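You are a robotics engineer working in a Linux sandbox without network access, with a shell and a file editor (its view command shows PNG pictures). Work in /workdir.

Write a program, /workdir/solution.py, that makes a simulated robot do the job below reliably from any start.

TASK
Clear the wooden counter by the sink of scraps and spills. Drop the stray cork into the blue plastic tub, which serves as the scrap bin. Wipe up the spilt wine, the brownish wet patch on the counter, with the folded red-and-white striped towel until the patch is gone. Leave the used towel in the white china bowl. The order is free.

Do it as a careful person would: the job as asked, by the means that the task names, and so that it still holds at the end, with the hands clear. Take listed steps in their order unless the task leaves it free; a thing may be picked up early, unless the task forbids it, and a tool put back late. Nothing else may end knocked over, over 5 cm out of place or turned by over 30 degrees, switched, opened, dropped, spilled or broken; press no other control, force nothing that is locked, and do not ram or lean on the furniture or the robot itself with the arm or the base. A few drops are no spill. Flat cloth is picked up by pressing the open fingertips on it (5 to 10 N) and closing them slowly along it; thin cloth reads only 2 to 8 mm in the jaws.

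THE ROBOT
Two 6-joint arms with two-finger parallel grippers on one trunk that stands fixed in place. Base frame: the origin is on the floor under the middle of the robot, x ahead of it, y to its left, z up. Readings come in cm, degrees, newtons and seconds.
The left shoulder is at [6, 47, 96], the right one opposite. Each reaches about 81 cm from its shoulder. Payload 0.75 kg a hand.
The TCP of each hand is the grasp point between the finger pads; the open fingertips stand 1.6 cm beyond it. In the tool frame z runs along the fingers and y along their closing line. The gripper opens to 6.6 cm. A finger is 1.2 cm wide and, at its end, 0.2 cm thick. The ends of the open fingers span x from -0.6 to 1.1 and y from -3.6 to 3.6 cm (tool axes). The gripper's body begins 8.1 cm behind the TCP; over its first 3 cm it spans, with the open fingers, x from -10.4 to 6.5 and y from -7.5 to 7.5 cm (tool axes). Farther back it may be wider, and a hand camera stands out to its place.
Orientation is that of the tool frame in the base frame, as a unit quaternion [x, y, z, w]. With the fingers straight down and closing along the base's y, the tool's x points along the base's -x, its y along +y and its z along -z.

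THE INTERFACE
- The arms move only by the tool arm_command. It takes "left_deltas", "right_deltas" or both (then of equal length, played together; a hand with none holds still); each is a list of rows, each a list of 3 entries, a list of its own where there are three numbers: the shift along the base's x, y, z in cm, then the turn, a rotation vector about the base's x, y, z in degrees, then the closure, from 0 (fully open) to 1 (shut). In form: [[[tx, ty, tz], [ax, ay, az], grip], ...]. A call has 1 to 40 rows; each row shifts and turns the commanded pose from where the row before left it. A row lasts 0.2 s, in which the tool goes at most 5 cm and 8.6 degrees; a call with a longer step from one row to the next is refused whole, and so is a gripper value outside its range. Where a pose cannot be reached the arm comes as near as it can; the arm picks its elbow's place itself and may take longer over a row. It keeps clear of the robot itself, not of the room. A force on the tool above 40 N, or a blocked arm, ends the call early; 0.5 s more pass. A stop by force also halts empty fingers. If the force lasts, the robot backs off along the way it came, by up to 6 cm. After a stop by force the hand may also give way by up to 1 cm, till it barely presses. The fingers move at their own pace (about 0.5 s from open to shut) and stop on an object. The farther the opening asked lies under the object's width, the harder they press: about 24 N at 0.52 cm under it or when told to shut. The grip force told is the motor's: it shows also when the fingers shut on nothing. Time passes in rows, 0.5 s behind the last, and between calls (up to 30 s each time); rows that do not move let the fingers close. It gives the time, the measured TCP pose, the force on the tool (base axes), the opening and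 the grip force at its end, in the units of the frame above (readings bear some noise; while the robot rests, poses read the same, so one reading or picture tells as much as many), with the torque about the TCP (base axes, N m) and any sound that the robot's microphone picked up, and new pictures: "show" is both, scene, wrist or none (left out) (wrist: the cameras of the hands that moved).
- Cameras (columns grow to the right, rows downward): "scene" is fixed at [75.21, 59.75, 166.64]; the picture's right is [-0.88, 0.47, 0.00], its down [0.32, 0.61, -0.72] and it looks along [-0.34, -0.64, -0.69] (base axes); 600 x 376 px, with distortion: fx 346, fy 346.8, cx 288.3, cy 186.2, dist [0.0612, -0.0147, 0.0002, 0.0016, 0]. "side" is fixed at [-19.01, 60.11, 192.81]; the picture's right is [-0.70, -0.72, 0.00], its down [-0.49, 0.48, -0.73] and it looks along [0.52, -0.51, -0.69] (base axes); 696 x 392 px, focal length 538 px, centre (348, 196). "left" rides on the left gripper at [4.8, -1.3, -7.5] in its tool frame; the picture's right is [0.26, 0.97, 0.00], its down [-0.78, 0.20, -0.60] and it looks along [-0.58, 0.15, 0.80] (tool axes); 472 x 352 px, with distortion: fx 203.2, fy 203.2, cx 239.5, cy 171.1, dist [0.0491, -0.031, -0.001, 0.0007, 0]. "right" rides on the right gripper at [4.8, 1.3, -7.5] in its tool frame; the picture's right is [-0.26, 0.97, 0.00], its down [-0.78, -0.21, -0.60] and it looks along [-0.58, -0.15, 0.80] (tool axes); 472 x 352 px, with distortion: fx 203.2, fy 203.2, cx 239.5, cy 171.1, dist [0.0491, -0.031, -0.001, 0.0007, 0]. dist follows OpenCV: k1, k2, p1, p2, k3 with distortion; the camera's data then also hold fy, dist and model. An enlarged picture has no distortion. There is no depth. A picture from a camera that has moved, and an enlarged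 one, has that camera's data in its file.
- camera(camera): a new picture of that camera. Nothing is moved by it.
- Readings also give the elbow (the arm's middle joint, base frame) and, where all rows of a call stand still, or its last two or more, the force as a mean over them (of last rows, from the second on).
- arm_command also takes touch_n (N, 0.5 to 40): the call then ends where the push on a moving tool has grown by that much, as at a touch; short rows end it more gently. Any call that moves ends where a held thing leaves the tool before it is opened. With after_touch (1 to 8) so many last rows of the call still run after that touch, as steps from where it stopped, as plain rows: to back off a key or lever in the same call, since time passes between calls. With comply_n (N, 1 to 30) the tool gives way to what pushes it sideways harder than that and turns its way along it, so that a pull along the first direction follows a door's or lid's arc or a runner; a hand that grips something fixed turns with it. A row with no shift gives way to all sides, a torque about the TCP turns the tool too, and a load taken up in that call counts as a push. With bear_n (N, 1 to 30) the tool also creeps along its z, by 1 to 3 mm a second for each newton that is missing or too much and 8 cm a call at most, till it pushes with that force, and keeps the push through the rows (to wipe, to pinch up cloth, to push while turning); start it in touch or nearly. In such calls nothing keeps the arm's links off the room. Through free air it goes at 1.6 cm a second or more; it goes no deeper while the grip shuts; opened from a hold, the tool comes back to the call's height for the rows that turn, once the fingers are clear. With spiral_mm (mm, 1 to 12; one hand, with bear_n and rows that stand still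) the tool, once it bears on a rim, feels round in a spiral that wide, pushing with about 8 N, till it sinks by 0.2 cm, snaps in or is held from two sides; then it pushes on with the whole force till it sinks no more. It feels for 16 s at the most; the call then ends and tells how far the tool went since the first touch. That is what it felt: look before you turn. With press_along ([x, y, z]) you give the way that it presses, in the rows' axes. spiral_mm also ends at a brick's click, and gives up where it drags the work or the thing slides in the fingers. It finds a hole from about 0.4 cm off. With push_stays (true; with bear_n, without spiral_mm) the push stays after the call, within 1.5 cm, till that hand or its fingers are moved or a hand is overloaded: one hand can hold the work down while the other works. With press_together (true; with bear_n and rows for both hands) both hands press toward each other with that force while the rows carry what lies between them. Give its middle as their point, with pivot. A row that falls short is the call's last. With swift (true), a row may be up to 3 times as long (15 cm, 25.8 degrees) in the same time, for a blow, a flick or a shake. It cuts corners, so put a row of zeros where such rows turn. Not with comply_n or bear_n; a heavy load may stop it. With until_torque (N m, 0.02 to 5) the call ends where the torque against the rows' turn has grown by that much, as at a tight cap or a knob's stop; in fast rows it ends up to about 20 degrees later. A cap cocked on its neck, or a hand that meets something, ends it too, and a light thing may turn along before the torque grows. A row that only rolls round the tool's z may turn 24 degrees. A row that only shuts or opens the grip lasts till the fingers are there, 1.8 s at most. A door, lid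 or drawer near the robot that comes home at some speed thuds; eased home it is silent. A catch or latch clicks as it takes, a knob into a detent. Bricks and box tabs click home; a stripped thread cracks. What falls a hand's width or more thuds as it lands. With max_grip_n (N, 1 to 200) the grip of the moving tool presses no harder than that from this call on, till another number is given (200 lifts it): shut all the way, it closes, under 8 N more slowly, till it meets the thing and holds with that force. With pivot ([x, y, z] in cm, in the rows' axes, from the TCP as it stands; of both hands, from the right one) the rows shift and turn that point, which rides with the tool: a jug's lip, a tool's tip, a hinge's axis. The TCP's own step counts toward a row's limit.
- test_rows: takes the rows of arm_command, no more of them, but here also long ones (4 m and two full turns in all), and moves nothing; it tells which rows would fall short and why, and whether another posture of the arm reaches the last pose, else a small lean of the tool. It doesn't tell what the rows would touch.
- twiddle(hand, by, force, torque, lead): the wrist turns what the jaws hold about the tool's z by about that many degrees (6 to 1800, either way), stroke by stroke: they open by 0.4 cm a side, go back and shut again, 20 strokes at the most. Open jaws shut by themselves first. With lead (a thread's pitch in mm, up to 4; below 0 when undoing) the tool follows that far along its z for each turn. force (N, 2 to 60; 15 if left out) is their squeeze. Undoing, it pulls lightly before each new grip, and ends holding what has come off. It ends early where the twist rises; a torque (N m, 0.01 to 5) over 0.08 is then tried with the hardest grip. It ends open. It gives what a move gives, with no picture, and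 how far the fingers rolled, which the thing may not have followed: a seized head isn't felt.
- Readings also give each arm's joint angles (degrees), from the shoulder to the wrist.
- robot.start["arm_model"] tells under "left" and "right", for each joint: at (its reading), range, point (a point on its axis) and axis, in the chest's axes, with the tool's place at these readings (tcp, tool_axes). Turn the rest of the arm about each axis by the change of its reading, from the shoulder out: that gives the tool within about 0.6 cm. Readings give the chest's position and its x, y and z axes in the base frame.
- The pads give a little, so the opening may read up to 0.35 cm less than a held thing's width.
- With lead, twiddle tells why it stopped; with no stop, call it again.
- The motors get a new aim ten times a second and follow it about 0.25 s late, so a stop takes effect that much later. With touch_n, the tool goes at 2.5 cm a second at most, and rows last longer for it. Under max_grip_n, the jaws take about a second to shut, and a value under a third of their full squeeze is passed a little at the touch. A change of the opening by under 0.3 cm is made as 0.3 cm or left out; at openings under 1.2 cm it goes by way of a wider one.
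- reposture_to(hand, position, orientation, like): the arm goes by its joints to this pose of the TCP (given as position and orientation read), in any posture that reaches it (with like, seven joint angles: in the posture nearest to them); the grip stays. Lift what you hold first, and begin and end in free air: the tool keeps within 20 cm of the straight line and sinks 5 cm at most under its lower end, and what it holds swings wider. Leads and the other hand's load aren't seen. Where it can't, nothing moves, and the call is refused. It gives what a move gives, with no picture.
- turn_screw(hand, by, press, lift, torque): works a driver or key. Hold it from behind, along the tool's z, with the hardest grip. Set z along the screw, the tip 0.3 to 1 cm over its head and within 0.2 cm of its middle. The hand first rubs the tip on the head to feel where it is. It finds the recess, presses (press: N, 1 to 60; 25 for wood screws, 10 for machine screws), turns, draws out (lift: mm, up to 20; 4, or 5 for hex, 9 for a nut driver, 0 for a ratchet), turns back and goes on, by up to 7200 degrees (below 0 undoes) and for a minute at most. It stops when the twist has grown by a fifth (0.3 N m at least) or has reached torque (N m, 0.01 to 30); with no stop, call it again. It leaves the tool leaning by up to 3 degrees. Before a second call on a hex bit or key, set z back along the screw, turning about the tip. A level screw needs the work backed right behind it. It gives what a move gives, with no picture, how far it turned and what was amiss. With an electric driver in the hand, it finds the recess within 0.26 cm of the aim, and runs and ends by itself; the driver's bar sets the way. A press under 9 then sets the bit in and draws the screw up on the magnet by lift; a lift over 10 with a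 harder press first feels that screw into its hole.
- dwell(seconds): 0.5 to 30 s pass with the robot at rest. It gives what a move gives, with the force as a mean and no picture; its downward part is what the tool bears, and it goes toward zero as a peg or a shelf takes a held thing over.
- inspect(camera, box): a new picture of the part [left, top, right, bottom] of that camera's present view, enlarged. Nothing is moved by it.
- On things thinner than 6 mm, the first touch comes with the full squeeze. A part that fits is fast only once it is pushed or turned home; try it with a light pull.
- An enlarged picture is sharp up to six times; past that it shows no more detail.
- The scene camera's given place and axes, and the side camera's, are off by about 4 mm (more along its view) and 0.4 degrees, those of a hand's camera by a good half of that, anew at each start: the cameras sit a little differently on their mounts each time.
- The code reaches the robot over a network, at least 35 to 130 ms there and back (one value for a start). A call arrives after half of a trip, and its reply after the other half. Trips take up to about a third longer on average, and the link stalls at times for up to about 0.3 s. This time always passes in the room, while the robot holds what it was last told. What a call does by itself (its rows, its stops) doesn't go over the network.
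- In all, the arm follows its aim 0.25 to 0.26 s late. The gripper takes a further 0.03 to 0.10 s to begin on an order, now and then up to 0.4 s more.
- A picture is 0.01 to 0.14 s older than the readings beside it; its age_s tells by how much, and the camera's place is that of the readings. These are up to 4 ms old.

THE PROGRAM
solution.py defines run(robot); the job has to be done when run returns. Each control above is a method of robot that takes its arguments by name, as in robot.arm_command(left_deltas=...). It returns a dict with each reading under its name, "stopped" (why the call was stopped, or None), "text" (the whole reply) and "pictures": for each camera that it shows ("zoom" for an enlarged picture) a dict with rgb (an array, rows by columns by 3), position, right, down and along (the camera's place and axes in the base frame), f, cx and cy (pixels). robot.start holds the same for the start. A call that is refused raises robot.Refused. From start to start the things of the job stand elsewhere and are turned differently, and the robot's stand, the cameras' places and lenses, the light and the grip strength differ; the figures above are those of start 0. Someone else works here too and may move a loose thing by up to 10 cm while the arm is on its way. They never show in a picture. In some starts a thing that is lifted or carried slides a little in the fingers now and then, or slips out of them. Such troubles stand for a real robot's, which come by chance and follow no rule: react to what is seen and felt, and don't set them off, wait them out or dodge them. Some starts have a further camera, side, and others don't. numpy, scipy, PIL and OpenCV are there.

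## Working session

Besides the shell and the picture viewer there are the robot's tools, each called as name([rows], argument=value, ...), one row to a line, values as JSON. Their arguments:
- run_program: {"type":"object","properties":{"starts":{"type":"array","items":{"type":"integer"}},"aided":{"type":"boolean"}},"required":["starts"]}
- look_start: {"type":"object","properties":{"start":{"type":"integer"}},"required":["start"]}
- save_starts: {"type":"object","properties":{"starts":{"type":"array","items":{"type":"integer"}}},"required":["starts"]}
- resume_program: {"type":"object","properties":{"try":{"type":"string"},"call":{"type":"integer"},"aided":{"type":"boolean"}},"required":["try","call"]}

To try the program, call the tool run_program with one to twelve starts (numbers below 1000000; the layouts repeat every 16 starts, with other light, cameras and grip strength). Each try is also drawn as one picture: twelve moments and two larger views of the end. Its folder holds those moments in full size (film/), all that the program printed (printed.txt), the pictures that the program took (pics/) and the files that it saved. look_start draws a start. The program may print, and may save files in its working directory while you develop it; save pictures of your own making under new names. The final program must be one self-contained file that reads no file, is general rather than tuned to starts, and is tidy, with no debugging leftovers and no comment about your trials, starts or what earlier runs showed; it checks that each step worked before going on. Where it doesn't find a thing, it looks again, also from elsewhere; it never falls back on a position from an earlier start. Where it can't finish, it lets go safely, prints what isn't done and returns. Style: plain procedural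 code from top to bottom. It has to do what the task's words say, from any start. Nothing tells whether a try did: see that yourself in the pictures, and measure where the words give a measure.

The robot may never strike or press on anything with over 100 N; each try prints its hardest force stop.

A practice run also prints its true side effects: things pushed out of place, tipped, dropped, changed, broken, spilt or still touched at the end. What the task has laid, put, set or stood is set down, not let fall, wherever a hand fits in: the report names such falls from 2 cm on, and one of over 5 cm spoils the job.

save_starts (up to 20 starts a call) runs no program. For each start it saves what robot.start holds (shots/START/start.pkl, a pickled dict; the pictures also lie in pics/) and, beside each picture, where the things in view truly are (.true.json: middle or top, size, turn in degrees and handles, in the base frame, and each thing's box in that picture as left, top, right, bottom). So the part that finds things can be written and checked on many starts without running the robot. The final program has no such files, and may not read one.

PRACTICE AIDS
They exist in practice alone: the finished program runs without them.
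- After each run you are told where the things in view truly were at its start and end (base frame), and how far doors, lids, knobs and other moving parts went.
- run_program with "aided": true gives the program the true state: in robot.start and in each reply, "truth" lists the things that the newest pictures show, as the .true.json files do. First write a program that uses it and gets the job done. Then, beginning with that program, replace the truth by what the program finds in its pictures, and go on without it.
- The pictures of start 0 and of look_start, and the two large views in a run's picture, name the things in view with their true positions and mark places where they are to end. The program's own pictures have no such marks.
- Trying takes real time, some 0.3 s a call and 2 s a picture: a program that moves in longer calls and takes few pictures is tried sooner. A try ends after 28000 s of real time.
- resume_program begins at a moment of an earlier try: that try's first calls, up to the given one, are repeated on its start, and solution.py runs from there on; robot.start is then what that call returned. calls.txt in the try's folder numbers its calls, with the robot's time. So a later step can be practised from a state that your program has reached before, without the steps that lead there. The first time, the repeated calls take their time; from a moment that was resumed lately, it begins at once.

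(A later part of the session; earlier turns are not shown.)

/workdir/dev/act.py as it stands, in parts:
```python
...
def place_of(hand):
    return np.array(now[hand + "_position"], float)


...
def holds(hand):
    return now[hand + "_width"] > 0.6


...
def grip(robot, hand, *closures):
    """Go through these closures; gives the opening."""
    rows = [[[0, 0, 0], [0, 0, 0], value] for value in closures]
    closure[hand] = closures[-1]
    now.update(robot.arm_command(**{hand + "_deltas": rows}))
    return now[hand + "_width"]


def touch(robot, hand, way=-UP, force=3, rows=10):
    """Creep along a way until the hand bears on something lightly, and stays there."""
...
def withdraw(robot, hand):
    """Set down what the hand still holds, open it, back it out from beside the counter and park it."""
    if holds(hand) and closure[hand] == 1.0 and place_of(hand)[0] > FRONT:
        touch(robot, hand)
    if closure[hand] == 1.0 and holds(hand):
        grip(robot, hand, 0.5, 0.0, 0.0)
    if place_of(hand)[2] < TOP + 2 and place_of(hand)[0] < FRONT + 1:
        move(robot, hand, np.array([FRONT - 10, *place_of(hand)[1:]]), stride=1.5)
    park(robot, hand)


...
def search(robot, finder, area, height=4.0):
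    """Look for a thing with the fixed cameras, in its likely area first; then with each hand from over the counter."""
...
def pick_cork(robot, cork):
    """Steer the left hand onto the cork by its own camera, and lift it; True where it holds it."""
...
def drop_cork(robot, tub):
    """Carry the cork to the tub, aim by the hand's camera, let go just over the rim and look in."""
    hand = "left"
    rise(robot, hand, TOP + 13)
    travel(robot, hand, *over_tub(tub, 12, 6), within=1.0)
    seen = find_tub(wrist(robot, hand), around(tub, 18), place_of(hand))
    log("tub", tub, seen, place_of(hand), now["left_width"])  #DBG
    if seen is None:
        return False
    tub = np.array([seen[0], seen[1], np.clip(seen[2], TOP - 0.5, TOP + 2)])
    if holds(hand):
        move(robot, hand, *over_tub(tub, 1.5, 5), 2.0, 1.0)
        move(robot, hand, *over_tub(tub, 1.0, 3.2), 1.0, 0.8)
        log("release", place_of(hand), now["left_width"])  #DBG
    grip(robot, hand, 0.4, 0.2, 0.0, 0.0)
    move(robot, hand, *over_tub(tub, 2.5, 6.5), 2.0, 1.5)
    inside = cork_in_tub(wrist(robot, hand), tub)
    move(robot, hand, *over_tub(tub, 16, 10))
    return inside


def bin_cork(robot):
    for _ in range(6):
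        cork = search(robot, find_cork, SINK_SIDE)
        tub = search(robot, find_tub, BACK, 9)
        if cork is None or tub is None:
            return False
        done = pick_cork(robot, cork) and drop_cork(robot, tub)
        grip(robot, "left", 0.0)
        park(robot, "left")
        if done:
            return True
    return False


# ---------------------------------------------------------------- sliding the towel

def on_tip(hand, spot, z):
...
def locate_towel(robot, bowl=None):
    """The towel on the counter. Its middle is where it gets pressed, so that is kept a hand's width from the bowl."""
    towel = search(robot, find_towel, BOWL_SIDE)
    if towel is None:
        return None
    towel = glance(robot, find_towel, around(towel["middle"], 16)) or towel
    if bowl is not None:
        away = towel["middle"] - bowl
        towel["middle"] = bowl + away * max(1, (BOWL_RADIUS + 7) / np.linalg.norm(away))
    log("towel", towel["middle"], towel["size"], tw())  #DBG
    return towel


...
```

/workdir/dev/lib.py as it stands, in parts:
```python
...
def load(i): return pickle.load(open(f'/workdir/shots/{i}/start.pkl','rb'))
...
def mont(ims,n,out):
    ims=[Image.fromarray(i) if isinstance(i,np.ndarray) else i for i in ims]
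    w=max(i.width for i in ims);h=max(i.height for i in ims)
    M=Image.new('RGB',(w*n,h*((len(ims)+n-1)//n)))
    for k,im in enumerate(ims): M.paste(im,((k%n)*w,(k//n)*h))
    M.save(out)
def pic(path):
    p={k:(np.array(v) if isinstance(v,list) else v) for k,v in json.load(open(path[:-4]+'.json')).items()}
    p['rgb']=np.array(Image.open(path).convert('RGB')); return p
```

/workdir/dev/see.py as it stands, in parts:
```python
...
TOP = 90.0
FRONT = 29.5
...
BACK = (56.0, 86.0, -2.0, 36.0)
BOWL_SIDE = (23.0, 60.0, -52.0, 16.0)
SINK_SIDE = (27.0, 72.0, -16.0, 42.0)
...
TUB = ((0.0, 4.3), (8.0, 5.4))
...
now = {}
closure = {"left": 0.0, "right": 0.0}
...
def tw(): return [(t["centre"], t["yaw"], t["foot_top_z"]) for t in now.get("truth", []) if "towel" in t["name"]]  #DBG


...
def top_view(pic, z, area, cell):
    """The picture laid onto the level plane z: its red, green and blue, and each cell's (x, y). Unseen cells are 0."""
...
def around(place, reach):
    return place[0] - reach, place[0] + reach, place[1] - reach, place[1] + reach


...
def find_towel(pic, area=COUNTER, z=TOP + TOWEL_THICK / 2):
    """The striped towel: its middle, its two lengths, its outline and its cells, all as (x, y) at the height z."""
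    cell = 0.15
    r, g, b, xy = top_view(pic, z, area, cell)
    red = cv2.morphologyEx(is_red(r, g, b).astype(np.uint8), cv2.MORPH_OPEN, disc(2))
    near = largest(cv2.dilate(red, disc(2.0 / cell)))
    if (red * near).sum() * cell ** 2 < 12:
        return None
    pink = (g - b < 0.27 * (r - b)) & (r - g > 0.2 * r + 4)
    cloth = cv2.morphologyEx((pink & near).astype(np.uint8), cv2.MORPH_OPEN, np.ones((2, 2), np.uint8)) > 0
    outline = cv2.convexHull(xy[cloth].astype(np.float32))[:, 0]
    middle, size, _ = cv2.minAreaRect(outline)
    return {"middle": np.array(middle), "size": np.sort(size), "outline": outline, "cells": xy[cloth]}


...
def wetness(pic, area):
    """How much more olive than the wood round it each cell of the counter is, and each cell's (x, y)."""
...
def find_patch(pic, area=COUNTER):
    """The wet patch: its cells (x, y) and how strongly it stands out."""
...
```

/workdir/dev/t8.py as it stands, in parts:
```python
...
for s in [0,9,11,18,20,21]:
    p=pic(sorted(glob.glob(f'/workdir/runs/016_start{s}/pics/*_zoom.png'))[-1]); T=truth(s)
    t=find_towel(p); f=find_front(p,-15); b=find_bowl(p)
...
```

```bash
cd /workdir && python3 - <<'EOF'
s=open('dev/act.py').read()
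s=s.replace('''    return now[hand + "_width"] > 0.6
''','''    return closure[hand] == 1.0 and now[hand + "_width"] > 0.6
''')
s=s.replace('''    if holds(hand) and closure[hand] == 1.0 and place_of(hand)[0] > FRONT:
        touch(robot, hand)
    if closure[hand] == 1.0 and holds(hand):
        grip(robot, hand, 0.5, 0.0, 0.0)
''','''    if holds(hand):
        if place_of(hand)[0] > FRONT:
            touch(robot, hand)
        grip(robot, hand, 0.5, 0.0, 0.0)
''')
i=s.index('def bin_cork'); j=s.index('# ---------------------------------------------------------------- sliding')
s=s[:i]+'''def bin_cork(robot):
    """Put the cork into the tub; True once it has been seen there."""
    for _ in range(6):
        tub = search(robot, find_tub, BACK, 9)
        if tub is None:
            return False
        cork = search(robot, find_cork, SINK_SIDE)
        if cork is None or np.linalg.norm(cork - tub[:2]) < TUB[1][1] + 1:
            return drop_cork(robot, tub)
        if pick_cork(robot, cork) and drop_cork(robot, tub):
            return True
        withdraw(robot, "left")
    return False


'''+s[j:]
s=s.replace('''    """Carry the cork to the tub, aim by the hand's camera, let go just over the rim and look in."""''','''    """Go to the tub, aim by the hand's camera, let the cork go just over the rim if it is held, and look in."""''')
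s=s.replace('''towel["middle"], towel["size"], tw())''','''towel["middle"], np.ptp(towel["outline"], axis=0), tw())''')
open('dev/act.py','w').write(s)
t=open('dev/see.py').read()
t=t.replace('''    middle, size, _ = cv2.minAreaRect(outline)
    return {"middle": np.array(middle), "size": np.sort(size), "outline": outline, "cells": xy[cloth]}''','''    return {"middle": np.array(cv2.minAreaRect(outline)[0]), "outline": outline, "cells": xy[cloth]}''')
t=t.replace("its middle, its two lengths, its outline","its middle, its outline")
open('dev/see.py','w').write(t)
EOF
cat dev/see.py dev/act.py > solution.py; python3 -m pyflakes solution.py; python3 -c "import solution"
```

```text
python3.13: No module named pyflakes
```

run_program(starts=[32,33,35,38,40,42,47,49,51,54,56,62], aided=true)

```text
start 32: the program ran to its end; ended at 260 s after 189 calls; force stops 0; side effects: none; picture: runs/023_start32/film.png
truly, at the start (base frame, cm): cork middle [55.1, 32.9, 91.3], turned -58.0 degrees; food tub middle [74.5, 21.7, 94.0], turned -111.0 degrees; folded tea towel middle [40.7, 1.2, 90.8], turned -33.0 degrees; china bowl middle [43.7, -25.0, 94.3], turned -90.0 degrees; bagged parcel middle [65.1, -38.3, 98.0], turned -90.0 degrees
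truly, at the end (base frame, cm): cork middle [73.1, 22.0, 91.6], turned -117.0 degrees; food tub middle [74.5, 21.7, 94.0], turned -111.0 degrees; folded tea towel middle [42.3, -23.2, 96.0], turned -20.0 degrees; china bowl middle [43.0, -25.5, 94.3], turned -89.0 degrees
truly, parts that move: cold tap turns from 0 (shut) to 90 (open) degrees: 0 at the start, 0 to 0 on the way, 0 at the end

start 33: the program ran to its end; ended at 225 s after 158 calls; force stops 0; side effects: none; picture: runs/023_start33/film.png
truly, at the start (base frame, cm): cork middle [43.0, 13.6, 91.3], turned 167.0 degrees; food tub middle [73.5, 24.6, 94.0], turned 67.0 degrees; folded tea towel middle [38.6, -4.9, 90.8], turned -36.0 degrees; china bowl middle [40.0, -28.4, 94.3], turned -90.0 degrees; bagged parcel middle [61.4, -41.7, 98.0], turned -90.0 degrees
truly, at the end (base frame, cm): cork middle [71.3, 25.4, 91.6], turned -104.0 degrees; food tub middle [73.5, 24.6, 94.0], turned 67.0 degrees; folded tea towel middle [39.1, -29.4, 95.9], turned -26.0 degrees; china bowl middle [39.9, -28.5, 94.3], turned -89.0 degrees
truly, parts that move: cold tap turns from 0 (shut) to 90 (open) degrees: 0 at the start, 0 to 0 on the way, 0 at the end

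start 35: the program ran to its end; ended at 252 s after 184 calls; force stops 0; side effects: none; picture: runs/023_start35/film.png
truly, at the start (base frame, cm): cork middle [41.6, 13.6, 91.3], turned -131.0 degrees; food tub middle [69.5, 15.7, 94.0], turned -16.0 degrees; folded tea towel middle [43.1, -8.5, 90.8], turned 93.0 degrees; china bowl middle [40.0, -36.8, 94.3], turned -90.0 degrees
truly, at the end (base frame, cm): cork middle [68.2, 16.4, 91.6], turned -123.0 degrees; food tub middle [69.5, 15.7, 94.0], turned -16.0 degrees; folded tea towel middle [37.8, -36.7, 95.3], turned 107.0 degrees; china bowl middle [39.4, -36.6, 94.3], turned -98.0 degrees
truly, parts that move: cold tap turns from 0 (shut) to 90 (open) degrees: 0 at the start, 0 to 0 on the way, 0 at the end

start 38: the program ran to its end; ended at 223 s after 171 calls; force stops 0; side effects: none; picture: runs/023_start38/film.png
truly, at the start (base frame, cm): cork middle [41.0, 24.3, 91.3], turned -104.0 degrees; food tub middle [68.9, 12.3, 94.0], turned -137.0 degrees; folded tea towel middle [44.5, -7.2, 90.8], turned 123.0 degrees; china bowl middle [42.0, -30.0, 94.3], turned -90.0 degrees; bagged parcel middle [63.4, -43.3, 98.0], turned -90.0 degrees
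truly, at the end (base frame, cm): cork middle [67.1, 12.9, 91.6], turned -122.0 degrees; food tub middle [68.9, 12.3, 94.0], turned -137.0 degrees; folded tea towel middle [40.0, -27.2, 95.8], turned 156.0 degrees; china bowl middle [42.1, -30.0, 94.3], turned -89.0 degrees
truly, parts that move: cold tap turns from 0 (shut) to 90 (open) degrees: 0 at the start, 0 to 0 on the way, 0 at the end

start 40: the program ran to its end; ended at 255 s after 200 calls; force stops 0; side effects: none; picture: runs/023_start40/film.png
truly, at the start (base frame, cm): cork middle [38.3, 23.4, 91.3], turned 162.0 degrees; food tub middle [74.7, 18.6, 94.0], turned 133.0 degrees; folded tea towel middle [41.0, -12.2, 90.8], turned 79.0 degrees; china bowl middle [39.1, -35.0, 94.3], turned -90.0 degrees
truly, at the end (base frame, cm): cork middle [72.9, 18.1, 91.6], turned -103.0 degrees; food tub middle [74.7, 18.6, 94.0], turned 133.0 degrees; folded tea towel middle [38.3, -36.4, 96.6], turned 79.0 degrees; china bowl middle [39.1, -35.0, 94.3], turned -90.0 degrees
truly, parts that move: cold tap turns from 0 (shut) to 90 (open) degrees: 0 at the start, 0 to 0 on the way, 0 at the end; hot tap turns from 0 (shut) to 90 (open) degrees: 0 at the start, 0 to 0 on the way, 0 at the end

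start 42: the program ran to its end; ended at 384 s after 350 calls; force stops 0; side effects: clean towel on the floor; clean towel was dropped, not set down; clean towel was laid on the spill, not wiped over it; picture: runs/023_start42/film.png
truly, at the start (base frame, cm): cork middle [55.9, 23.9, 91.3], turned -88.0 degrees; food tub middle [67.7, 8.6, 94.0], turned -154.0 degrees; folded tea towel middle [39.7, -6.3, 90.8], turned -57.0 degrees; china bowl middle [40.0, -32.9, 94.3], turned -90.0 degrees
truly, at the end (base frame, cm): cork middle [66.8, 9.6, 91.6], turned -128.0 degrees; food tub middle [67.7, 8.6, 94.0], turned -154.0 degrees; folded tea towel middle [20.4, -11.1, 4.0], turned -122.0 degrees; china bowl middle [40.0, -32.9, 94.3], turned -90.0 degrees
truly, parts that move: cold tap turns from 0 (shut) to 90 (open) degrees: 0 at the start, 0 to 0 on the way, 0 at the end
Not done: the wine is not wiped up
Not done: the towel is not in the bowl

start 47: the program ran to its end; ended at 199 s after 154 calls; force stops 0; side effects: none; picture: runs/023_start47/film.png
truly, at the start (base frame, cm): cork middle [36.5, 26.7, 91.3], turned 4.0 degrees; food tub middle [71.6, 21.7, 94.0], turned 95.0 degrees; folded tea towel middle [38.2, -2.5, 90.8], turned 130.0 degrees; china bowl middle [42.9, -30.0, 94.3], turned -90.0 degrees; bagged parcel middle [64.3, -43.3, 98.0], turned -90.0 degrees
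truly, at the end (base frame, cm): cork middle [72.4, 20.5, 91.7], turned 16.0 degrees; food tub middle [71.6, 21.7, 94.0], turned 95.0 degrees; folded tea towel middle [41.9, -29.6, 95.2], turned 159.0 degrees; china bowl middle [42.8, -30.2, 94.3], turned -87.0 degrees
truly, parts that move: cold tap turns from 0 (shut) to 90 (open) degrees: 0 at the start, 0 to 0 on the way, 0 at the end

start 49: the program ran to its end; ended at 210 s after 156 calls; force stops 0; side effects: none; picture: runs/023_start49/film.png
truly, at the start (base frame, cm): cork middle [43.0, 13.6, 91.3], turned 167.0 degrees; food tub middle [73.5, 24.6, 94.0], turned 67.0 degrees; folded tea towel middle [38.6, -4.9, 90.8], turned -36.0 degrees; china bowl middle [40.0, -28.4, 94.3], turned -90.0 degrees
truly, at the end (base frame, cm): cork middle [71.8, 25.6, 91.6], turned -104.0 degrees; food tub middle [73.5, 24.6, 94.0], turned 67.0 degrees; folded tea towel middle [39.0, -29.1, 95.7], turned -17.0 degrees; china bowl middle [39.6, -28.4, 94.3], turned -84.0 degrees
truly, parts that move: cold tap turns from 0 (shut) to 90 (open) degrees: 0 at the start, 0 to 0 on the way, 0 at the end

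start 51: the program ran to its end; ended at 236 s after 182 calls; force stops 0; side effects: none; picture: runs/023_start51/film.png
truly, at the start (base frame, cm): cork middle [41.6, 13.6, 91.3], turned -131.0 degrees; food tub middle [69.5, 15.7, 94.0], turned -16.0 degrees; folded tea towel middle [43.1, -8.5, 90.8], turned 93.0 degrees; china bowl middle [40.0, -36.8, 94.3], turned -90.0 degrees
truly, at the end (base frame, cm): cork middle [68.4, 16.8, 91.6], turned -119.0 degrees; food tub middle [69.5, 15.7, 94.0], turned -16.0 degrees; folded tea towel middle [39.2, -37.5, 95.7], turned 113.0 degrees; china bowl middle [40.0, -36.9, 94.3], turned -89.0 degrees
truly, parts that move: cold tap turns from 0 (shut) to 90 (open) degrees: 0 at the start, 0 to 0 on the way, 0 at the end

start 54: the program ran to its end; ended at 227 s after 171 calls; force stops 0; side effects: none; picture: runs/023_start54/film.png
truly, at the start (base frame, cm): cork middle [41.0, 24.3, 91.3], turned -104.0 degrees; food tub middle [68.9, 12.3, 94.0], turned -137.0 degrees; folded tea towel middle [44.5, -7.2, 90.8], turned 123.0 degrees; china bowl middle [42.0, -30.0, 94.3], turned -90.0 degrees; bagged parcel middle [63.4, -43.3, 98.0], turned -90.0 degrees
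truly, at the end (base frame, cm): cork middle [66.8, 13.0, 91.6], turned -125.0 degrees; food tub middle [68.9, 12.3, 94.0], turned -137.0 degrees; folded tea towel middle [40.6, -28.9, 95.3], turned 131.0 degrees; china bowl middle [41.9, -30.1, 94.3], turned -88.0 degrees
truly, parts that move: cold tap turns from 0 (shut) to 90 (open) degrees: 0 at the start, 0 to 0 on the way, 0 at the end

start 56: the program ran to its end; ended at 271 s after 199 calls; force stops 0; side effects: none; picture: runs/023_start56/film.png
truly, at the start (base frame, cm): cork middle [38.3, 23.4, 91.3], turned 162.0 degrees; food tub middle [74.7, 18.6, 94.0], turned 133.0 degrees; folded tea towel middle [41.0, -12.2, 90.8], turned 79.0 degrees; china bowl middle [39.1, -35.0, 94.3], turned -90.0 degrees
truly, at the end (base frame, cm): cork middle [72.6, 18.0, 91.6], turned -110.0 degrees; food tub middle [74.7, 18.6, 94.0], turned 133.0 degrees; folded tea towel middle [37.6, -35.7, 96.9], turned 101.0 degrees; china bowl middle [38.8, -35.2, 94.3], turned -85.0 degrees
truly, parts that move: cold tap turns from 0 (shut) to 90 (open) degrees: 0 at the start, 0 to 0 on the way, 0 at the end; hot tap turns from 0 (shut) to 90 (open) degrees: 0 at the start, 0 to 0 on the way, 0 at the end

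start 62: the program ran to its end; ended at 239 s after 183 calls; force stops 0; side effects: none; picture: runs/023_start62/film.png
truly, at the start (base frame, cm): cork middle [44.7, 14.8, 91.3], turned -129.0 degrees; food tub middle [68.8, 15.7, 94.0], turned -22.0 degrees; folded tea towel middle [39.4, -14.9, 90.8], turned -91.0 degrees; china bowl middle [40.0, -36.1, 94.3], turned -90.0 degrees
truly, at the end (base frame, cm): cork middle [70.5, 16.7, 91.7], turned -113.0 degrees; food tub middle [68.8, 15.7, 94.0], turned -22.0 degrees; folded tea towel middle [36.5, -35.8, 95.8], turned -61.0 degrees; china bowl middle [39.9, -36.2, 94.3], turned -92.0 degrees
truly, parts that move: cold tap turns from 0 (shut) to 90 (open) degrees: 0 at the start, 0 to 0 on the way, 0 at the end; hot tap turns from 0 (shut) to 90 (open) degrees: 0 at the start, 0 to 0 on the way, 0 at the end
```

```bash
cd /workdir && grep -v touch runs/023_start42/log.txt | cut -c1-170 | head -90
```

```text
   4.9 cork [(0.37, [56.1, 23.2]), (0.08, [56.8, 30.5]), (0.08, [63.4, 1.0])]
  10.5 cork [(0.61, [56.4, 23.6]), (0.13, [50.5, 15.2]), (0.11, [45.1, 29.2])]
  10.5 aim [56.4 23.6] [ 56.2  23.  105.7]
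  12.5 cork [(0.66, [56.0, 23.6]), (0.09, [58.7, 27.0]), (0.07, [54.4, 27.9])]
  12.5 aim [56.  23.6] [ 56.4  23.6 100.9]
  16.9 cork [(0.63, [55.8, 23.5]), (0.11, [58.5, 26.6]), (0.05, [54.6, 27.5])]
  16.9 aim [55.8 23.5] [55.9 23.6 96.6]
  25.0 shut 2.34 [56.1 23.7 92. ]
  31.6 tub [68.1  7.7 90. ] [67.8  8.1 91.4] [ 57.9  14.1 104. ] 2.34
  36.1 release [ 67.    8.4 103.2] 2.33
  39.6 in tub 8.091343744619808
  46.1 job bin_cork True
  46.1 towel [39.9 -6.9] [17.1 21.5] [([39.7, -6.3, 90.8], -57.0, [89.9, 91.7])]
  62.6 wet left 77.08
  62.6 towel [43. -5.] [15.  18.1] [([39.7, -6.3, 90.8], -57.0, [89.9, 91.7])]
  79.1 wet left 77.0
  79.1 towel [42.9 -4.9] [15.  18.1] [([39.7, -6.3, 90.8], -56.0, [89.9, 91.7])]
  95.6 wet left 76.84
  95.6 towel [42.9 -4.9] [14.8 18.1] [([39.7, -6.3, 90.8], -56.0, [89.9, 91.7])]
 111.8 wet left 76.76
 111.8 towel [42.8 -4.9] [15.  18.3] [([39.7, -6.3, 90.8], -55.0, [89.9, 91.7])]
 128.2 wet left 76.8
 128.2 towel [42.  -5.3] [15.1 19.2] [([39.6, -6.2, 90.8], -55.0, [89.9, 91.7])]
 144.6 wet left 77.04
 144.6 job wipe_patch False
 146.6 bowl [ 40.  -34.8] [ 41. -34.] 0.0 [([39.6, -6.2, 90.8], -55.0, [89.9, 91.7])] [([40.0, -32.9, 94.3], -90.0)]
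 148.5 towel [42.7 -4.9] [15.3 18.3] [([39.6, -6.2, 90.8], -55.0, [89.9, 91.7])]
 148.5 stand out 26.80000000000002 50.746387 15.299999 3.6 12.246388244628887
 165.1 drag [30.7 -4.8] [31.9 -5.2 93. ] [7.6, 0.3, 12.0] [([30.6, -6.8, 88.8], -44.0, [83.8, 93.9])]
 166.2 drag [30.7 -4.8] [30.5 -5.  93. ] [-0.8, -14.5, 9.0] [([29.6, -6.7, 88.9], -40.0, [83.8, 93.9])]
 191.7 bowl [ 40.  -34.8] [ 41. -34.] 0.0 [([20.4, -11.0, 4.1], -123.0, [-1.7, 9.8])] [([40.0, -32.9, 94.3], -90.0)]
 213.0 bowl [ 40.  -34.8] [ 41. -34.] 0.0 [([20.4, -11.0, 4.0], -123.0, [-1.8, 9.8])] [([40.0, -32.9, 94.3], -90.0)]
 234.3 bowl [ 40.  -34.8] [ 41. -34.] 0.0 [([20.4, -11.0, 4.0], -123.0, [-1.8, 9.8])] [([40.0, -32.9, 94.3], -90.0)]
 255.9 bowl [ 40.  -34.8] [ 41. -34.] 0.0 [([20.4, -11.0, 4.0], -123.0, [-1.8, 9.8])] [([40.0, -32.9, 94.3], -90.0)]
 277.5 bowl [ 40.  -34.8] [ 41. -34.] 0.0 [([20.4, -11.0, 4.0], -123.0, [-1.8, 9.8])] [([40.0, -32.9, 94.3], -90.0)]
 298.9 bowl [ 40.  -34.8] [ 41. -34.] 0.0 [([20.4, -11.0, 4.0], -122.0, [-1.8, 9.8])] [([40.0, -32.9, 94.3], -90.0)]
 320.6 bowl [ 40.  -34.8] [ 41. -34.] 0.0 [([20.4, -11.0, 4.0], -122.0, [-1.8, 9.8])] [([40.0, -32.9, 94.3], -90.0)]
 342.4 bowl [ 40.  -34.8] [ 41. -34.] 0.0 [([20.4, -11.0, 4.0], -122.0, [-1.8, 9.7])] [([40.0, -32.9, 94.3], -90.0)]
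 364.1 bowl [ 40.  -34.8] [ 41. -34.] 0.0 [([20.4, -11.1, 4.0], -122.0, [-1.8, 9.7])] [([40.0, -32.9, 94.3], -90.0)]
 383.9 job stow_towel False
```

View /workdir/runs/023_start42/film.png

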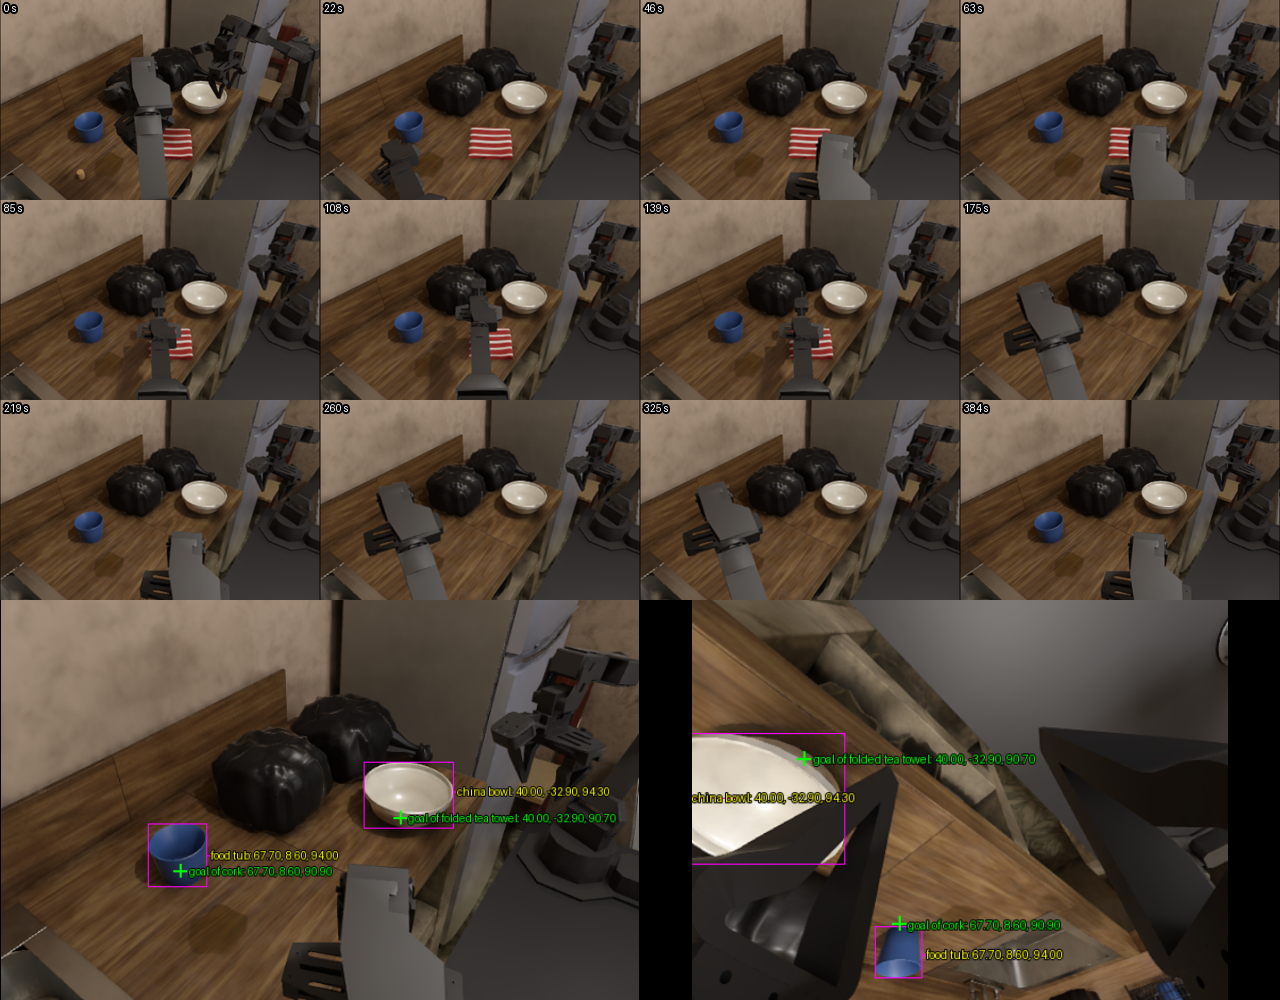

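```bash
cd /workdir && python3 - <<'EOF'
import glob,json,numpy as np,re
seen={}
for f in glob.glob('shots/*/pics/000_scene.json')+glob.glob('runs/*/pics/000_scene.json'):
    s=int(re.search(r'(?:shots/|start)(\d+)/',f).group(1)); seen[s]=f
for s in sorted(seen):
    j=json.load(open(seen[s])); o=f"{s}:{np.round(j['position']).astype(int).tolist()}"
    try: o+=f" S{np.round(json.load(open(seen[s].replace('scene','side')))['position']).astype(int).tolist()}"
    except FileNotFoundError: pass
    print(o.replace(' ',''),end='  ')
print()
import pickle
st=pickle.load(open('shots/0/start.pkl','rb'))
for h in ('left',):
    m=st['arm_model'][h]
    print(m)
EOF
```

```text
0:[75,60,167]S[-19,60,193]  1:[41,-67,180]S[75,45,180]  2:[22,-58,182]S[-5,48,159]  3:[62,53,166]S[29,-77,166]  4:[75,69,170]S[68,-53,184]  5:[63,-80,210]S[4,-64,168]  6:[65,-60,185]S[47,42,185]  7:[43,42,185]S[75,-83,211]  8:[58,56,176]S[64,-76,176]  9:[67,79,192]S[28,-74,169]  10:[43,53,172]S[70,-65,172]  11:[58,66,177]S[73,-56,180]  12:[68,-59,182]S[53,73,155]  13:[75,62,156]S[44,132,194]  14:[59,39,180]S[27,-75,166]  15:[56,57,174]S[33,-76,174]  16:[23,-53,184]S[56,58,174]  17:[67,67,163]S[27,-73,163]  18:[74,-65,175]S[66,52,175]  19:[78,56,154]S[14,-80,154]  20:[62,47,176]S[73,-59,183]  21:[34,-78,163]S[58,106,184]  22:[25,47,178]S[11,-88,204]  23:[45,-54,187]S[64,53,186]  24:[59,63,168]S[69,133,197]  25:[78,57,156]S[-12,-124,212]  26:[75,34,180]S[73,-53,180]  27:[56,50,175]S[14,-112,178]  28:[59,51,181]S[18,-54,181]  29:[30,85,189]S[9,-68,167]  30:[52,60,158]S[60,-60,181]  31:[78,48,176]S[68,-97,200]  32:[8,87,178]S[57,-75,178]  33:[57,52,179]S[60,-67,179]  35:[73,58,154]S[23,-71,170]  38:[44,59,170]S[-6,105,218]  40:[68,64,164]S[31,127,208]  42:[6,50,161]S[65,89,181]  47:[37,55,177]S[73,-60,183]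  49:[40,-59,181]S[74,45,181]  51:[59,59,184]S[73,124,224]  54:[69,-66,179]S[47,70,208]  56:[70,53,177]S[76,-69,177]  62:[69,40,176]S[65,-65,176]  1000:[77,67,156]S[-25,-88,184]  1001:[55,58,165]S[8,-70,165]  1002:[75,45,171]S[59,106,224]  1003:[22,-74,172]S[33,55,172]  
{'at': [49.81, 10.39, 0.0, 54.37, -0.04, 115.86, 49.71], 'range': [[-175.0, 175.0], [-104.0, 70.0], [0.0, 0.0], [2.0, 178.0], [-175.0, 175.0], [-105.0, 126.0], [-175.0, 175.0]], 'point': [[6.0, 47.0, -4.8], [6.0, 47.0, 0.0], [6.0, 47.0, 0.0], [13.27, 38.39, 28.43], [24.94, 24.57, 36.96], [30.78, 17.66, 41.23], [30.71, 17.75, 30.75]], 'axis': [[0.0, 0.0, -1.0], [0.764, 0.6453, 0.0], [0.0, 0.0, 0.0], [0.764, 0.6453, 0.0], [-0.5836, 0.691, -0.4265], [0.7638, 0.6455, 0.0006], [0.0065, -0.0086, 0.9999]], 'slides': [False, False, False, False, False, False, False], 'tcp': [30.66, 17.83, 21.25], 'tool_axes': [[-1.0, 0.0007, 0.0057], [0.0008, 1.0, 0.0086], [-0.0057, 0.0086, -0.9999]]}
```

```bash
cd /workdir && python3 - <<'EOF'
import re,glob,numpy as np,sys,json
sys.path.insert(0,'dev')
from lib import pic
exec(open('dev/see.py').read())
def log(*a): pass
# hull areas of flat towels, and capsule model of the parked arms
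A=[]
for d in sorted(glob.glob('runs/02[12]_start*')):
    z=sorted(glob.glob(d+'/pics/*_zoom.png'))
    t=find_towel(pic(z[1]),BOWL_SIDE); A.append(int(cv2.contourArea(t['outline'])))
print(A)
cams=[json.load(open(f))['position'] for f in set(glob.glob('shots/*/pics/000_s*e.json')+glob.glob('runs/023*/pics/000_s*e.json')) if 'true' not in f]
def arm(side,tcp):
    S=np.array([6,47*side,96.]); T=np.array(tcp)*[1,side,1]; W=T+[0,0,20]
    d=np.linalg.norm(W-S); h=np.array([*(W-S)[:2],0]); r=np.linalg.norm(h); h/=r
    a=np.arctan2(r,W[2]-96)-np.arccos((30.7**2+d*d-30**2)/(2*30.7*d))
    E=S+30.7*(np.sin(a)*h+np.cos(a)*np.array([0,0,1]))
    P=[(S+(E-S)*u,5) for u in np.linspace(0,1,8)]+[(E+(W-E)*u,5.5) for u in np.linspace(0,1,8)]+[(T+[0,0,z],8.5) for z in (8,11)]+[(T+[0,0,16],5)]
    return P
G=np.array([[x,y,90.] for x in np.arange(27,70,1.5) for y in np.arange(-45,40,3)])
for tcp in ([15,27,113],[3,26,103],[0,26,103],[-3,27,102]):
    out=[]
    for c in cams:
        c=np.array(c); D=G-c; D/=np.linalg.norm(D,axis=1)[:,None]; hid=np.zeros(len(G),bool)
        for s in (1,-1):
            for p,r in arm(s,tcp): hid|=np.linalg.norm(np.cross(D,p-c),axis=1)<r
        if hid.any(): out.append((np.round(c).astype(int).tolist(),G[hid,0].max(),int(G[hid,1].min()),int(G[hid,1].max())))
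    print(tcp,len(cams),len(out),[str(o).replace(' ','').replace('np.float64','') for o in out][:14])
EOF
```

```text
[263, 259, 265, 263, 249, 265, 255, 260, 267, 254, 260, 261, 263, 259, 265, 263, 250, 255, 267, 266, 267, 254, 260, 261]
[15, 27, 113] 96 13 ['([-12,-124,212],(39.0),-6,39)', '([4,-64,168],(40.5),-15,39)', '([-5,48,159],(67.5),-27,39)', '([-6,105,218],(34.5),-21,12)', '([6,50,161],(43.5),-30,27)', '([-19,60,193],(49.5),-6,39)', '([9,-68,167],(36.0),-12,39)', '([8,87,178],(33.0),-45,6)', '([8,-70,165],(37.5),-9,39)', '([14,-112,178],(28.5),12,39)', '([11,-88,204],(28.5),-9,6)', '([-25,-88,184],(61.5),-36,39)', '([14,-80,154],(34.5),6,39)']
[3, 26, 103] 96 3 ['([-5,48,159],(27.0),36,39)', '([-19,60,193],(27.0),39,39)', '([-25,-88,184],(36.0),-45,15)']
[0, 26, 103] 96 3 ['([-5,48,159],(27.0),39,39)', '([-19,60,193],(27.0),36,39)', '([-25,-88,184],(37.5),-42,0)']
[-3, 27, 102] 96 2 ['([-19,60,193],(27.0),39,39)', '([-25,-88,184],(40.5),-42,-9)']
```

```bash
cd /workdir && cat > dev/s.py <<'EOF'
import re,glob,sys
for f in sorted(glob.glob(f'/workdir/runs/{sys.argv[1]}_start*/log.txt'),key=lambda f:int(re.search(r'start(\d+)',f).group(1))):
    o=re.search(r'start(\d+)',f).group(1)+':'
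    for l in open(f):
        w=l.split()[1:]
        if not w: continue
        if w[0]=='shut': o+=f' C{w[1]}'
        elif w[:2]==['in','tub']: o+=f' tub{float(w[2]):.1f}'
        elif w[:2]==['wet','left']: o+=f' wet{float(w[2]):.0f}'
        elif w[:2]==['stand','out']: o+=f' so{float(w[6]):.1f}'
        elif w[0]=='grip': o+=f' G{w[1]}'
        elif w[0]=='bowl': o+=' in'+re.search(r'\] (\d\.\d+) ',l).group(1)
        elif w[0]=='STOP': o+=' STOP'+re.search(r'(\d+ N|blocked|left the tool|$)',l).group(1)
        elif w[0]=='job': o+=' |' if w[2]=='True' else ' FAIL|'
        elif w[0] in('moved','lost'): o+=' '+w[0].upper()
    print(o)
EOF
python3 dev/s.py 023; grep -E "drag|towel" runs/023_start40/log.txt | cut -c1-150 | head -24
python3 - <<'EOF'
import sys,glob; sys.path.insert(0,'/workdir/dev')
from lib import *
ims=[]
for s in (32,33,35,38,40,47,49,51,54,56,62):
    d=f'/workdir/runs/023_start{s}'
    z=sorted(glob.glob(d+'/pics/*_zoom.png')); n=2 if glob.glob(d+'/pics/000_side.png') else 1
    im=Image.open(z[-n]).convert('RGB'); im.thumbnail((400,300)); ImageDraw.Draw(im).text((3,3),f'{s}',fill=(255,255,0)); ims.append(im)
mont(ims,4,'/workdir/dev/m1.png')
EOF
```

```text
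32: C2.36 tub8.1 | wet0 | in0.0 so6.5 so-0.9 so0.3 G1.78 in0.85 in0.75 in0.98 |
33: C2.21 tub7.2 | wet0 | in0.0 so3.8 so-0.6 G1.7 in1.0 in1.0 |
35: C2.36 tub7.5 | wet0 | in0.0 so6.3 so-0.9 so0.2 G1.75 in1.0 in1.0 |
38: C2.42 tub8.4 | wet0 | in0.0 so3.5 so-0.6 G1.72 in0.94 in0.92 |
40: C2.33 tub8.0 | wet0 | in0.0 so4.7 so-2.2 so0.6 so-0.2 G1.78 in0.97 in1.0 |
42: C2.34 tub8.1 | wet77 wet77 wet77 wet77 wet77 wet77 FAIL| in0.0 so12.2 in0.0 in0.0 in0.0 in0.0 in0.0 in0.0 in0.0 in0.0 in0.0 FAIL|
47: C2.34 tub6.0 | wet0 | in0.0 so3.6 so-0.5 G1.72 in1.0 in1.0 |
49: C2.38 tub8.1 | wet0 | in0.0 so4.6 so-0.5 G1.68 in1.0 in1.0 |
51: C2.38 tub8.2 | wet0 | in0.0 so4.7 so-0.9 so0.2 G1.78 in1.0 in1.0 |
54: C2.31 tub7.8 | wet0 | in0.0 so3.7 so-0.2 G1.73 in1.0 in1.0 |
56: C2.31 tub7.5 | wet0 | in0.0 so5.7 so-1.3 so0.2 G1.82 in1.0 in1.0 |
62: C2.2 tub6.0 | wet0 | in0.0 so5.8 so-0.9 so0.2 G1.73 in0.96 in0.99 |
  47.6 towel [ 41.7 -11.4] [18.3 18.8] [([41.0, -12.2, 90.8], 79.0, [89.9, 91.7])]
  60.8 drag [39.5 -2.1] [40.  -3.1 93.3] [3.7, -2.3, 12.9] [([40.3, -5.7, 91.4], 79.0, [89.6, 93.2])]
  62.0 drag [39.5 -2.1] [39.5 -2.5 93.3] [-5.5, -14.9, 5.6] [([39.9, -5.3, 90.8], 79.0, [89.9, 91.7])]
  68.2 towel [40.4 -4.5] [18.2 18.6] [([39.7, -5.2, 90.8], 80.0, [89.9, 91.7])]
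  82.6 drag [43.4  6.1] [42.1  5.1 93.7] [3.1, -15.4, 12.3] [([42.0, 4.1, 90.8], 85.0, [89.9, 91.7])]
  87.5 drag [49.9 10.1] [49.2 10.7 93.6] [-18.7, 5.4, 12.0] [([49.0, 9.6, 90.8], 89.0, [89.9, 91.7])]
  89.2 drag [51.2  8. ] [51.5  9.9 93.6] [-17.5, 13.1, 11.9] [([51.3, 8.8, 90.8], 89.0, [89.9, 91.7])]
  90.8 drag [53.7  8. ] [53.1  8.7 93.6] [-12.1, 10.7, 15.7] [([52.9, 7.4, 90.8], 89.0, [89.9, 91.7])]
  92.5 drag [54.9 10.1] [53.3  8.8 93.6] [2.1, -11.0, 13.5] [([53.1, 7.4, 90.8], 90.0, [89.9, 91.7])]
  94.9 drag [53.7 12.3] [53.6 12.4 93.6] [8.3, -16.1, 14.9] [([53.5, 11.3, 90.8], 92.0, [89.9, 91.7])]
  96.8 drag [51.2 12.3] [51.9 14.4 93.6] [17.4, -11.1, 12.2] [([51.8, 13.3, 90.8], 92.0, [89.9, 91.7])]
  99.6 drag [49.9 10.1] [49.8 12.  93.6] [0.7, 7.4, 12.4] [([49.7, 11.1, 90.8], 90.0, [89.9, 91.7])]
 102.0 drag [51.2  8. ] [50.1  8.1 93.6] [-10.8, 13.8, 7.4] [([50.1, 7.2, 90.8], 90.0, [89.9, 91.7])]
 105.9 drag [43.4  6.1] [43.7  6.5 93.7] [17.3, -8.8, 11.5] [([43.8, 5.7, 90.8], 87.0, [89.9, 91.7])]
 111.5 drag [39.5 -4.3] [38.9 -3.3 93.7] [-3.6, 15.6, 9.3] [([39.1, -4.1, 90.8], 83.0, [89.9, 91.7])]
 112.2 drag [39.5 -4.3] [38.7 -3.9 93.7] [-8.0, 18.9, 10.7] [([38.9, -4.7, 90.8], 83.0, [89.9, 91.7])]
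 122.6 towel [39.4 -3.9] [17.4 17.9] [([38.6, -4.7, 90.8], 83.0, [89.9, 91.7])]
 135.4 drag [34.6 -3.9] [36.2 -4.5 93.4] [4.0, -8.3, 11.0] [([35.6, -5.1, 90.8], 87.0, [89.9, 91.7])]
 136.7 drag [34.6 -3.9] [34.6 -4.2 93.4] [3.5, -11.0, 12.9] [([33.9, -4.8, 90.8], 88.0, [89.9, 91.7])]
 142.8 towel [34.5 -3. ] [13.4 18.3] [([32.9, -4.7, 89.3], 90.0, [85.5, 93.0])]
 152.7 drag [35.5 -3.1] [34.5 -2.9 93.3] [-11.7, -8.1, 11.4] [([33.8, -4.2, 90.8], 89.0, [89.9, 91.7])]
 153.9 drag [35.5 -3.1] [35.2 -3.  93.4] [-11.6, -9.3, 6.9] [([34.5, -4.3, 90.8], 88.0, [89.9, 91.7])]
 159.9 towel [35.7 -3.8] [16.8 16.8] [([34.9, -4.5, 90.8], 87.0, [89.9, 91.7])]
 169.2 drag [34.8 -3.9] [35.2 -4.1 93.4] [-6.8, -12.8, 2.0] [([34.5, -4.6, 90.8], 88.0, [89.9, 91.7])]
```

View /workdir/dev/m1.png

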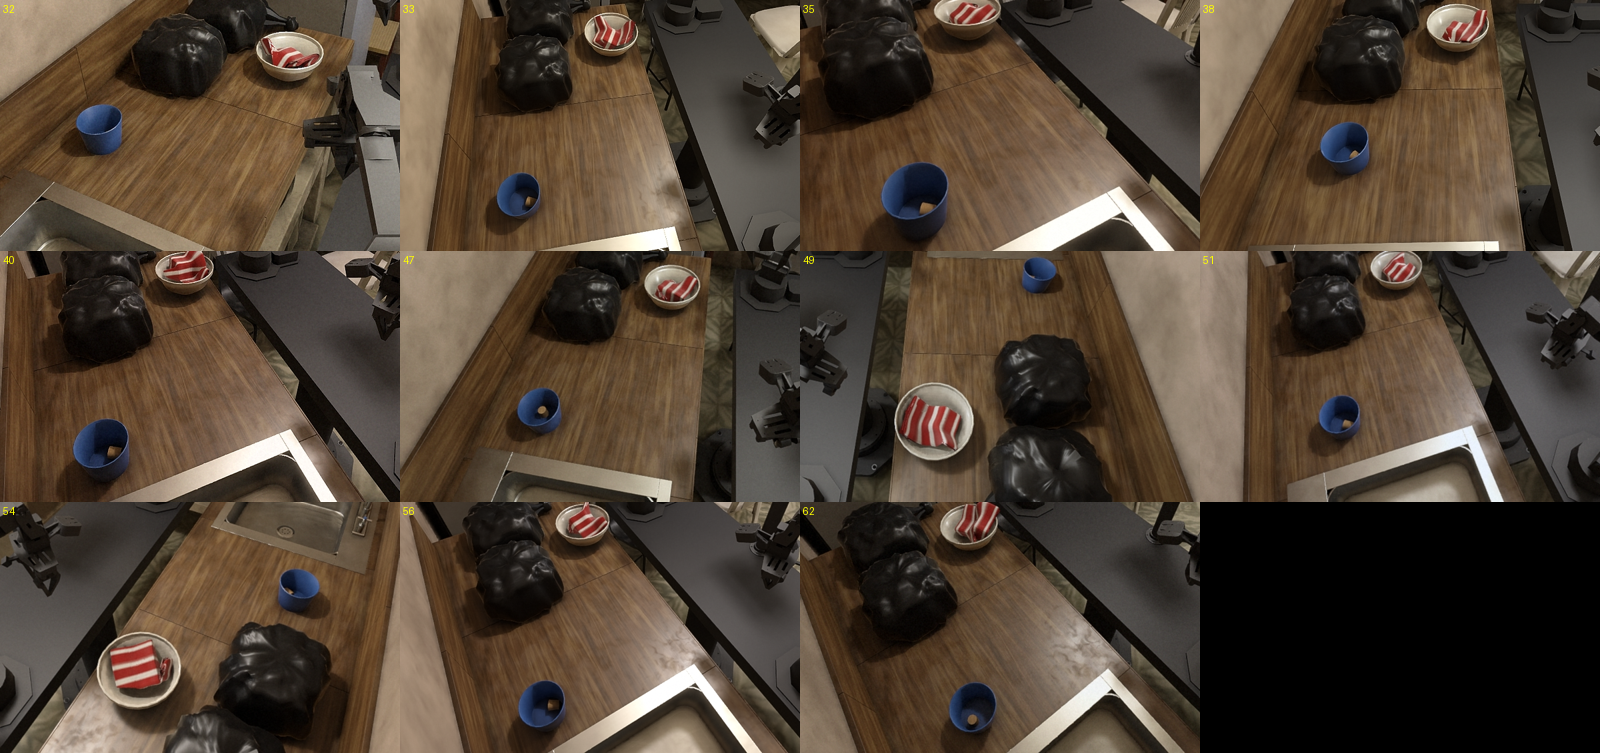

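```bash
cd /workdir && cat > dev/t8.py <<'EOF'
import re,glob,numpy as np,sys,json
sys.path.insert(0,'/workdir/dev')
from lib import pic,mont
from PIL import Image,ImageDraw
exec(open('/workdir/dev/see.py').read())
def log(*a): pass
ims=[]
for d in sorted(glob.glob(f'/workdir/runs/{sys.argv[1]}_start*')):
    z=sorted(glob.glob(d+'/pics/*_zoom.png')); p0=pic(d+'/pics/000_scene.png')
    Z=[pic(f) for f in z]; Z=[p for p in Z if np.linalg.norm(p['position']-p0['position'])<1]
    P=find_patch(Z[1],SINK_SIDE)
    if P is None: print(d,'no patch'); continue
    c=P['cells'].mean(0); area=around(c,10)
    ok=[p for p in Z[2:] if (top_view(p,TOP,area,1)[0]>0).mean()>0.97]
    last=ok[-1]
    o=[]
    for p in (Z[1],last):
        w,xy=wetness(p,around(c,14)); m=np.linalg.norm(xy-c,axis=-1)<3.5
        o.append(w[m].mean())
        r,g,b,_=top_view(p,TOP,around(c,14),0.2)
        ims.append(Image.fromarray(np.clip(np.dstack([r,g,b])*1.4,0,255).astype(np.uint8)[::-1,::-1]))
        if p is last: ims.append(Image.fromarray(np.clip(128+w/P['level']*250,0,255).astype(np.uint8)[::-1,::-1]).convert('RGB'))
    print(d.split('start')[1],round(o[0],2),round(o[1],3),end=' | ')
mont(ims,9,'/workdir/dev/m1.png')
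EOF
python3 dev/t8.py 023
```

```text
32 0.31 0.026 | 33 0.36 0.011 | 35 0.45 0.014 | 38 0.43 0.025 | 40 0.45 0.013 | 42 0.26 0.266 | 47 0.34 0.024 | 49 0.37 0.031 | 51 0.44 0.018 | 54 0.34 0.029 | 56 0.38 -0.0 | 62 0.33 -0.006 | 
```

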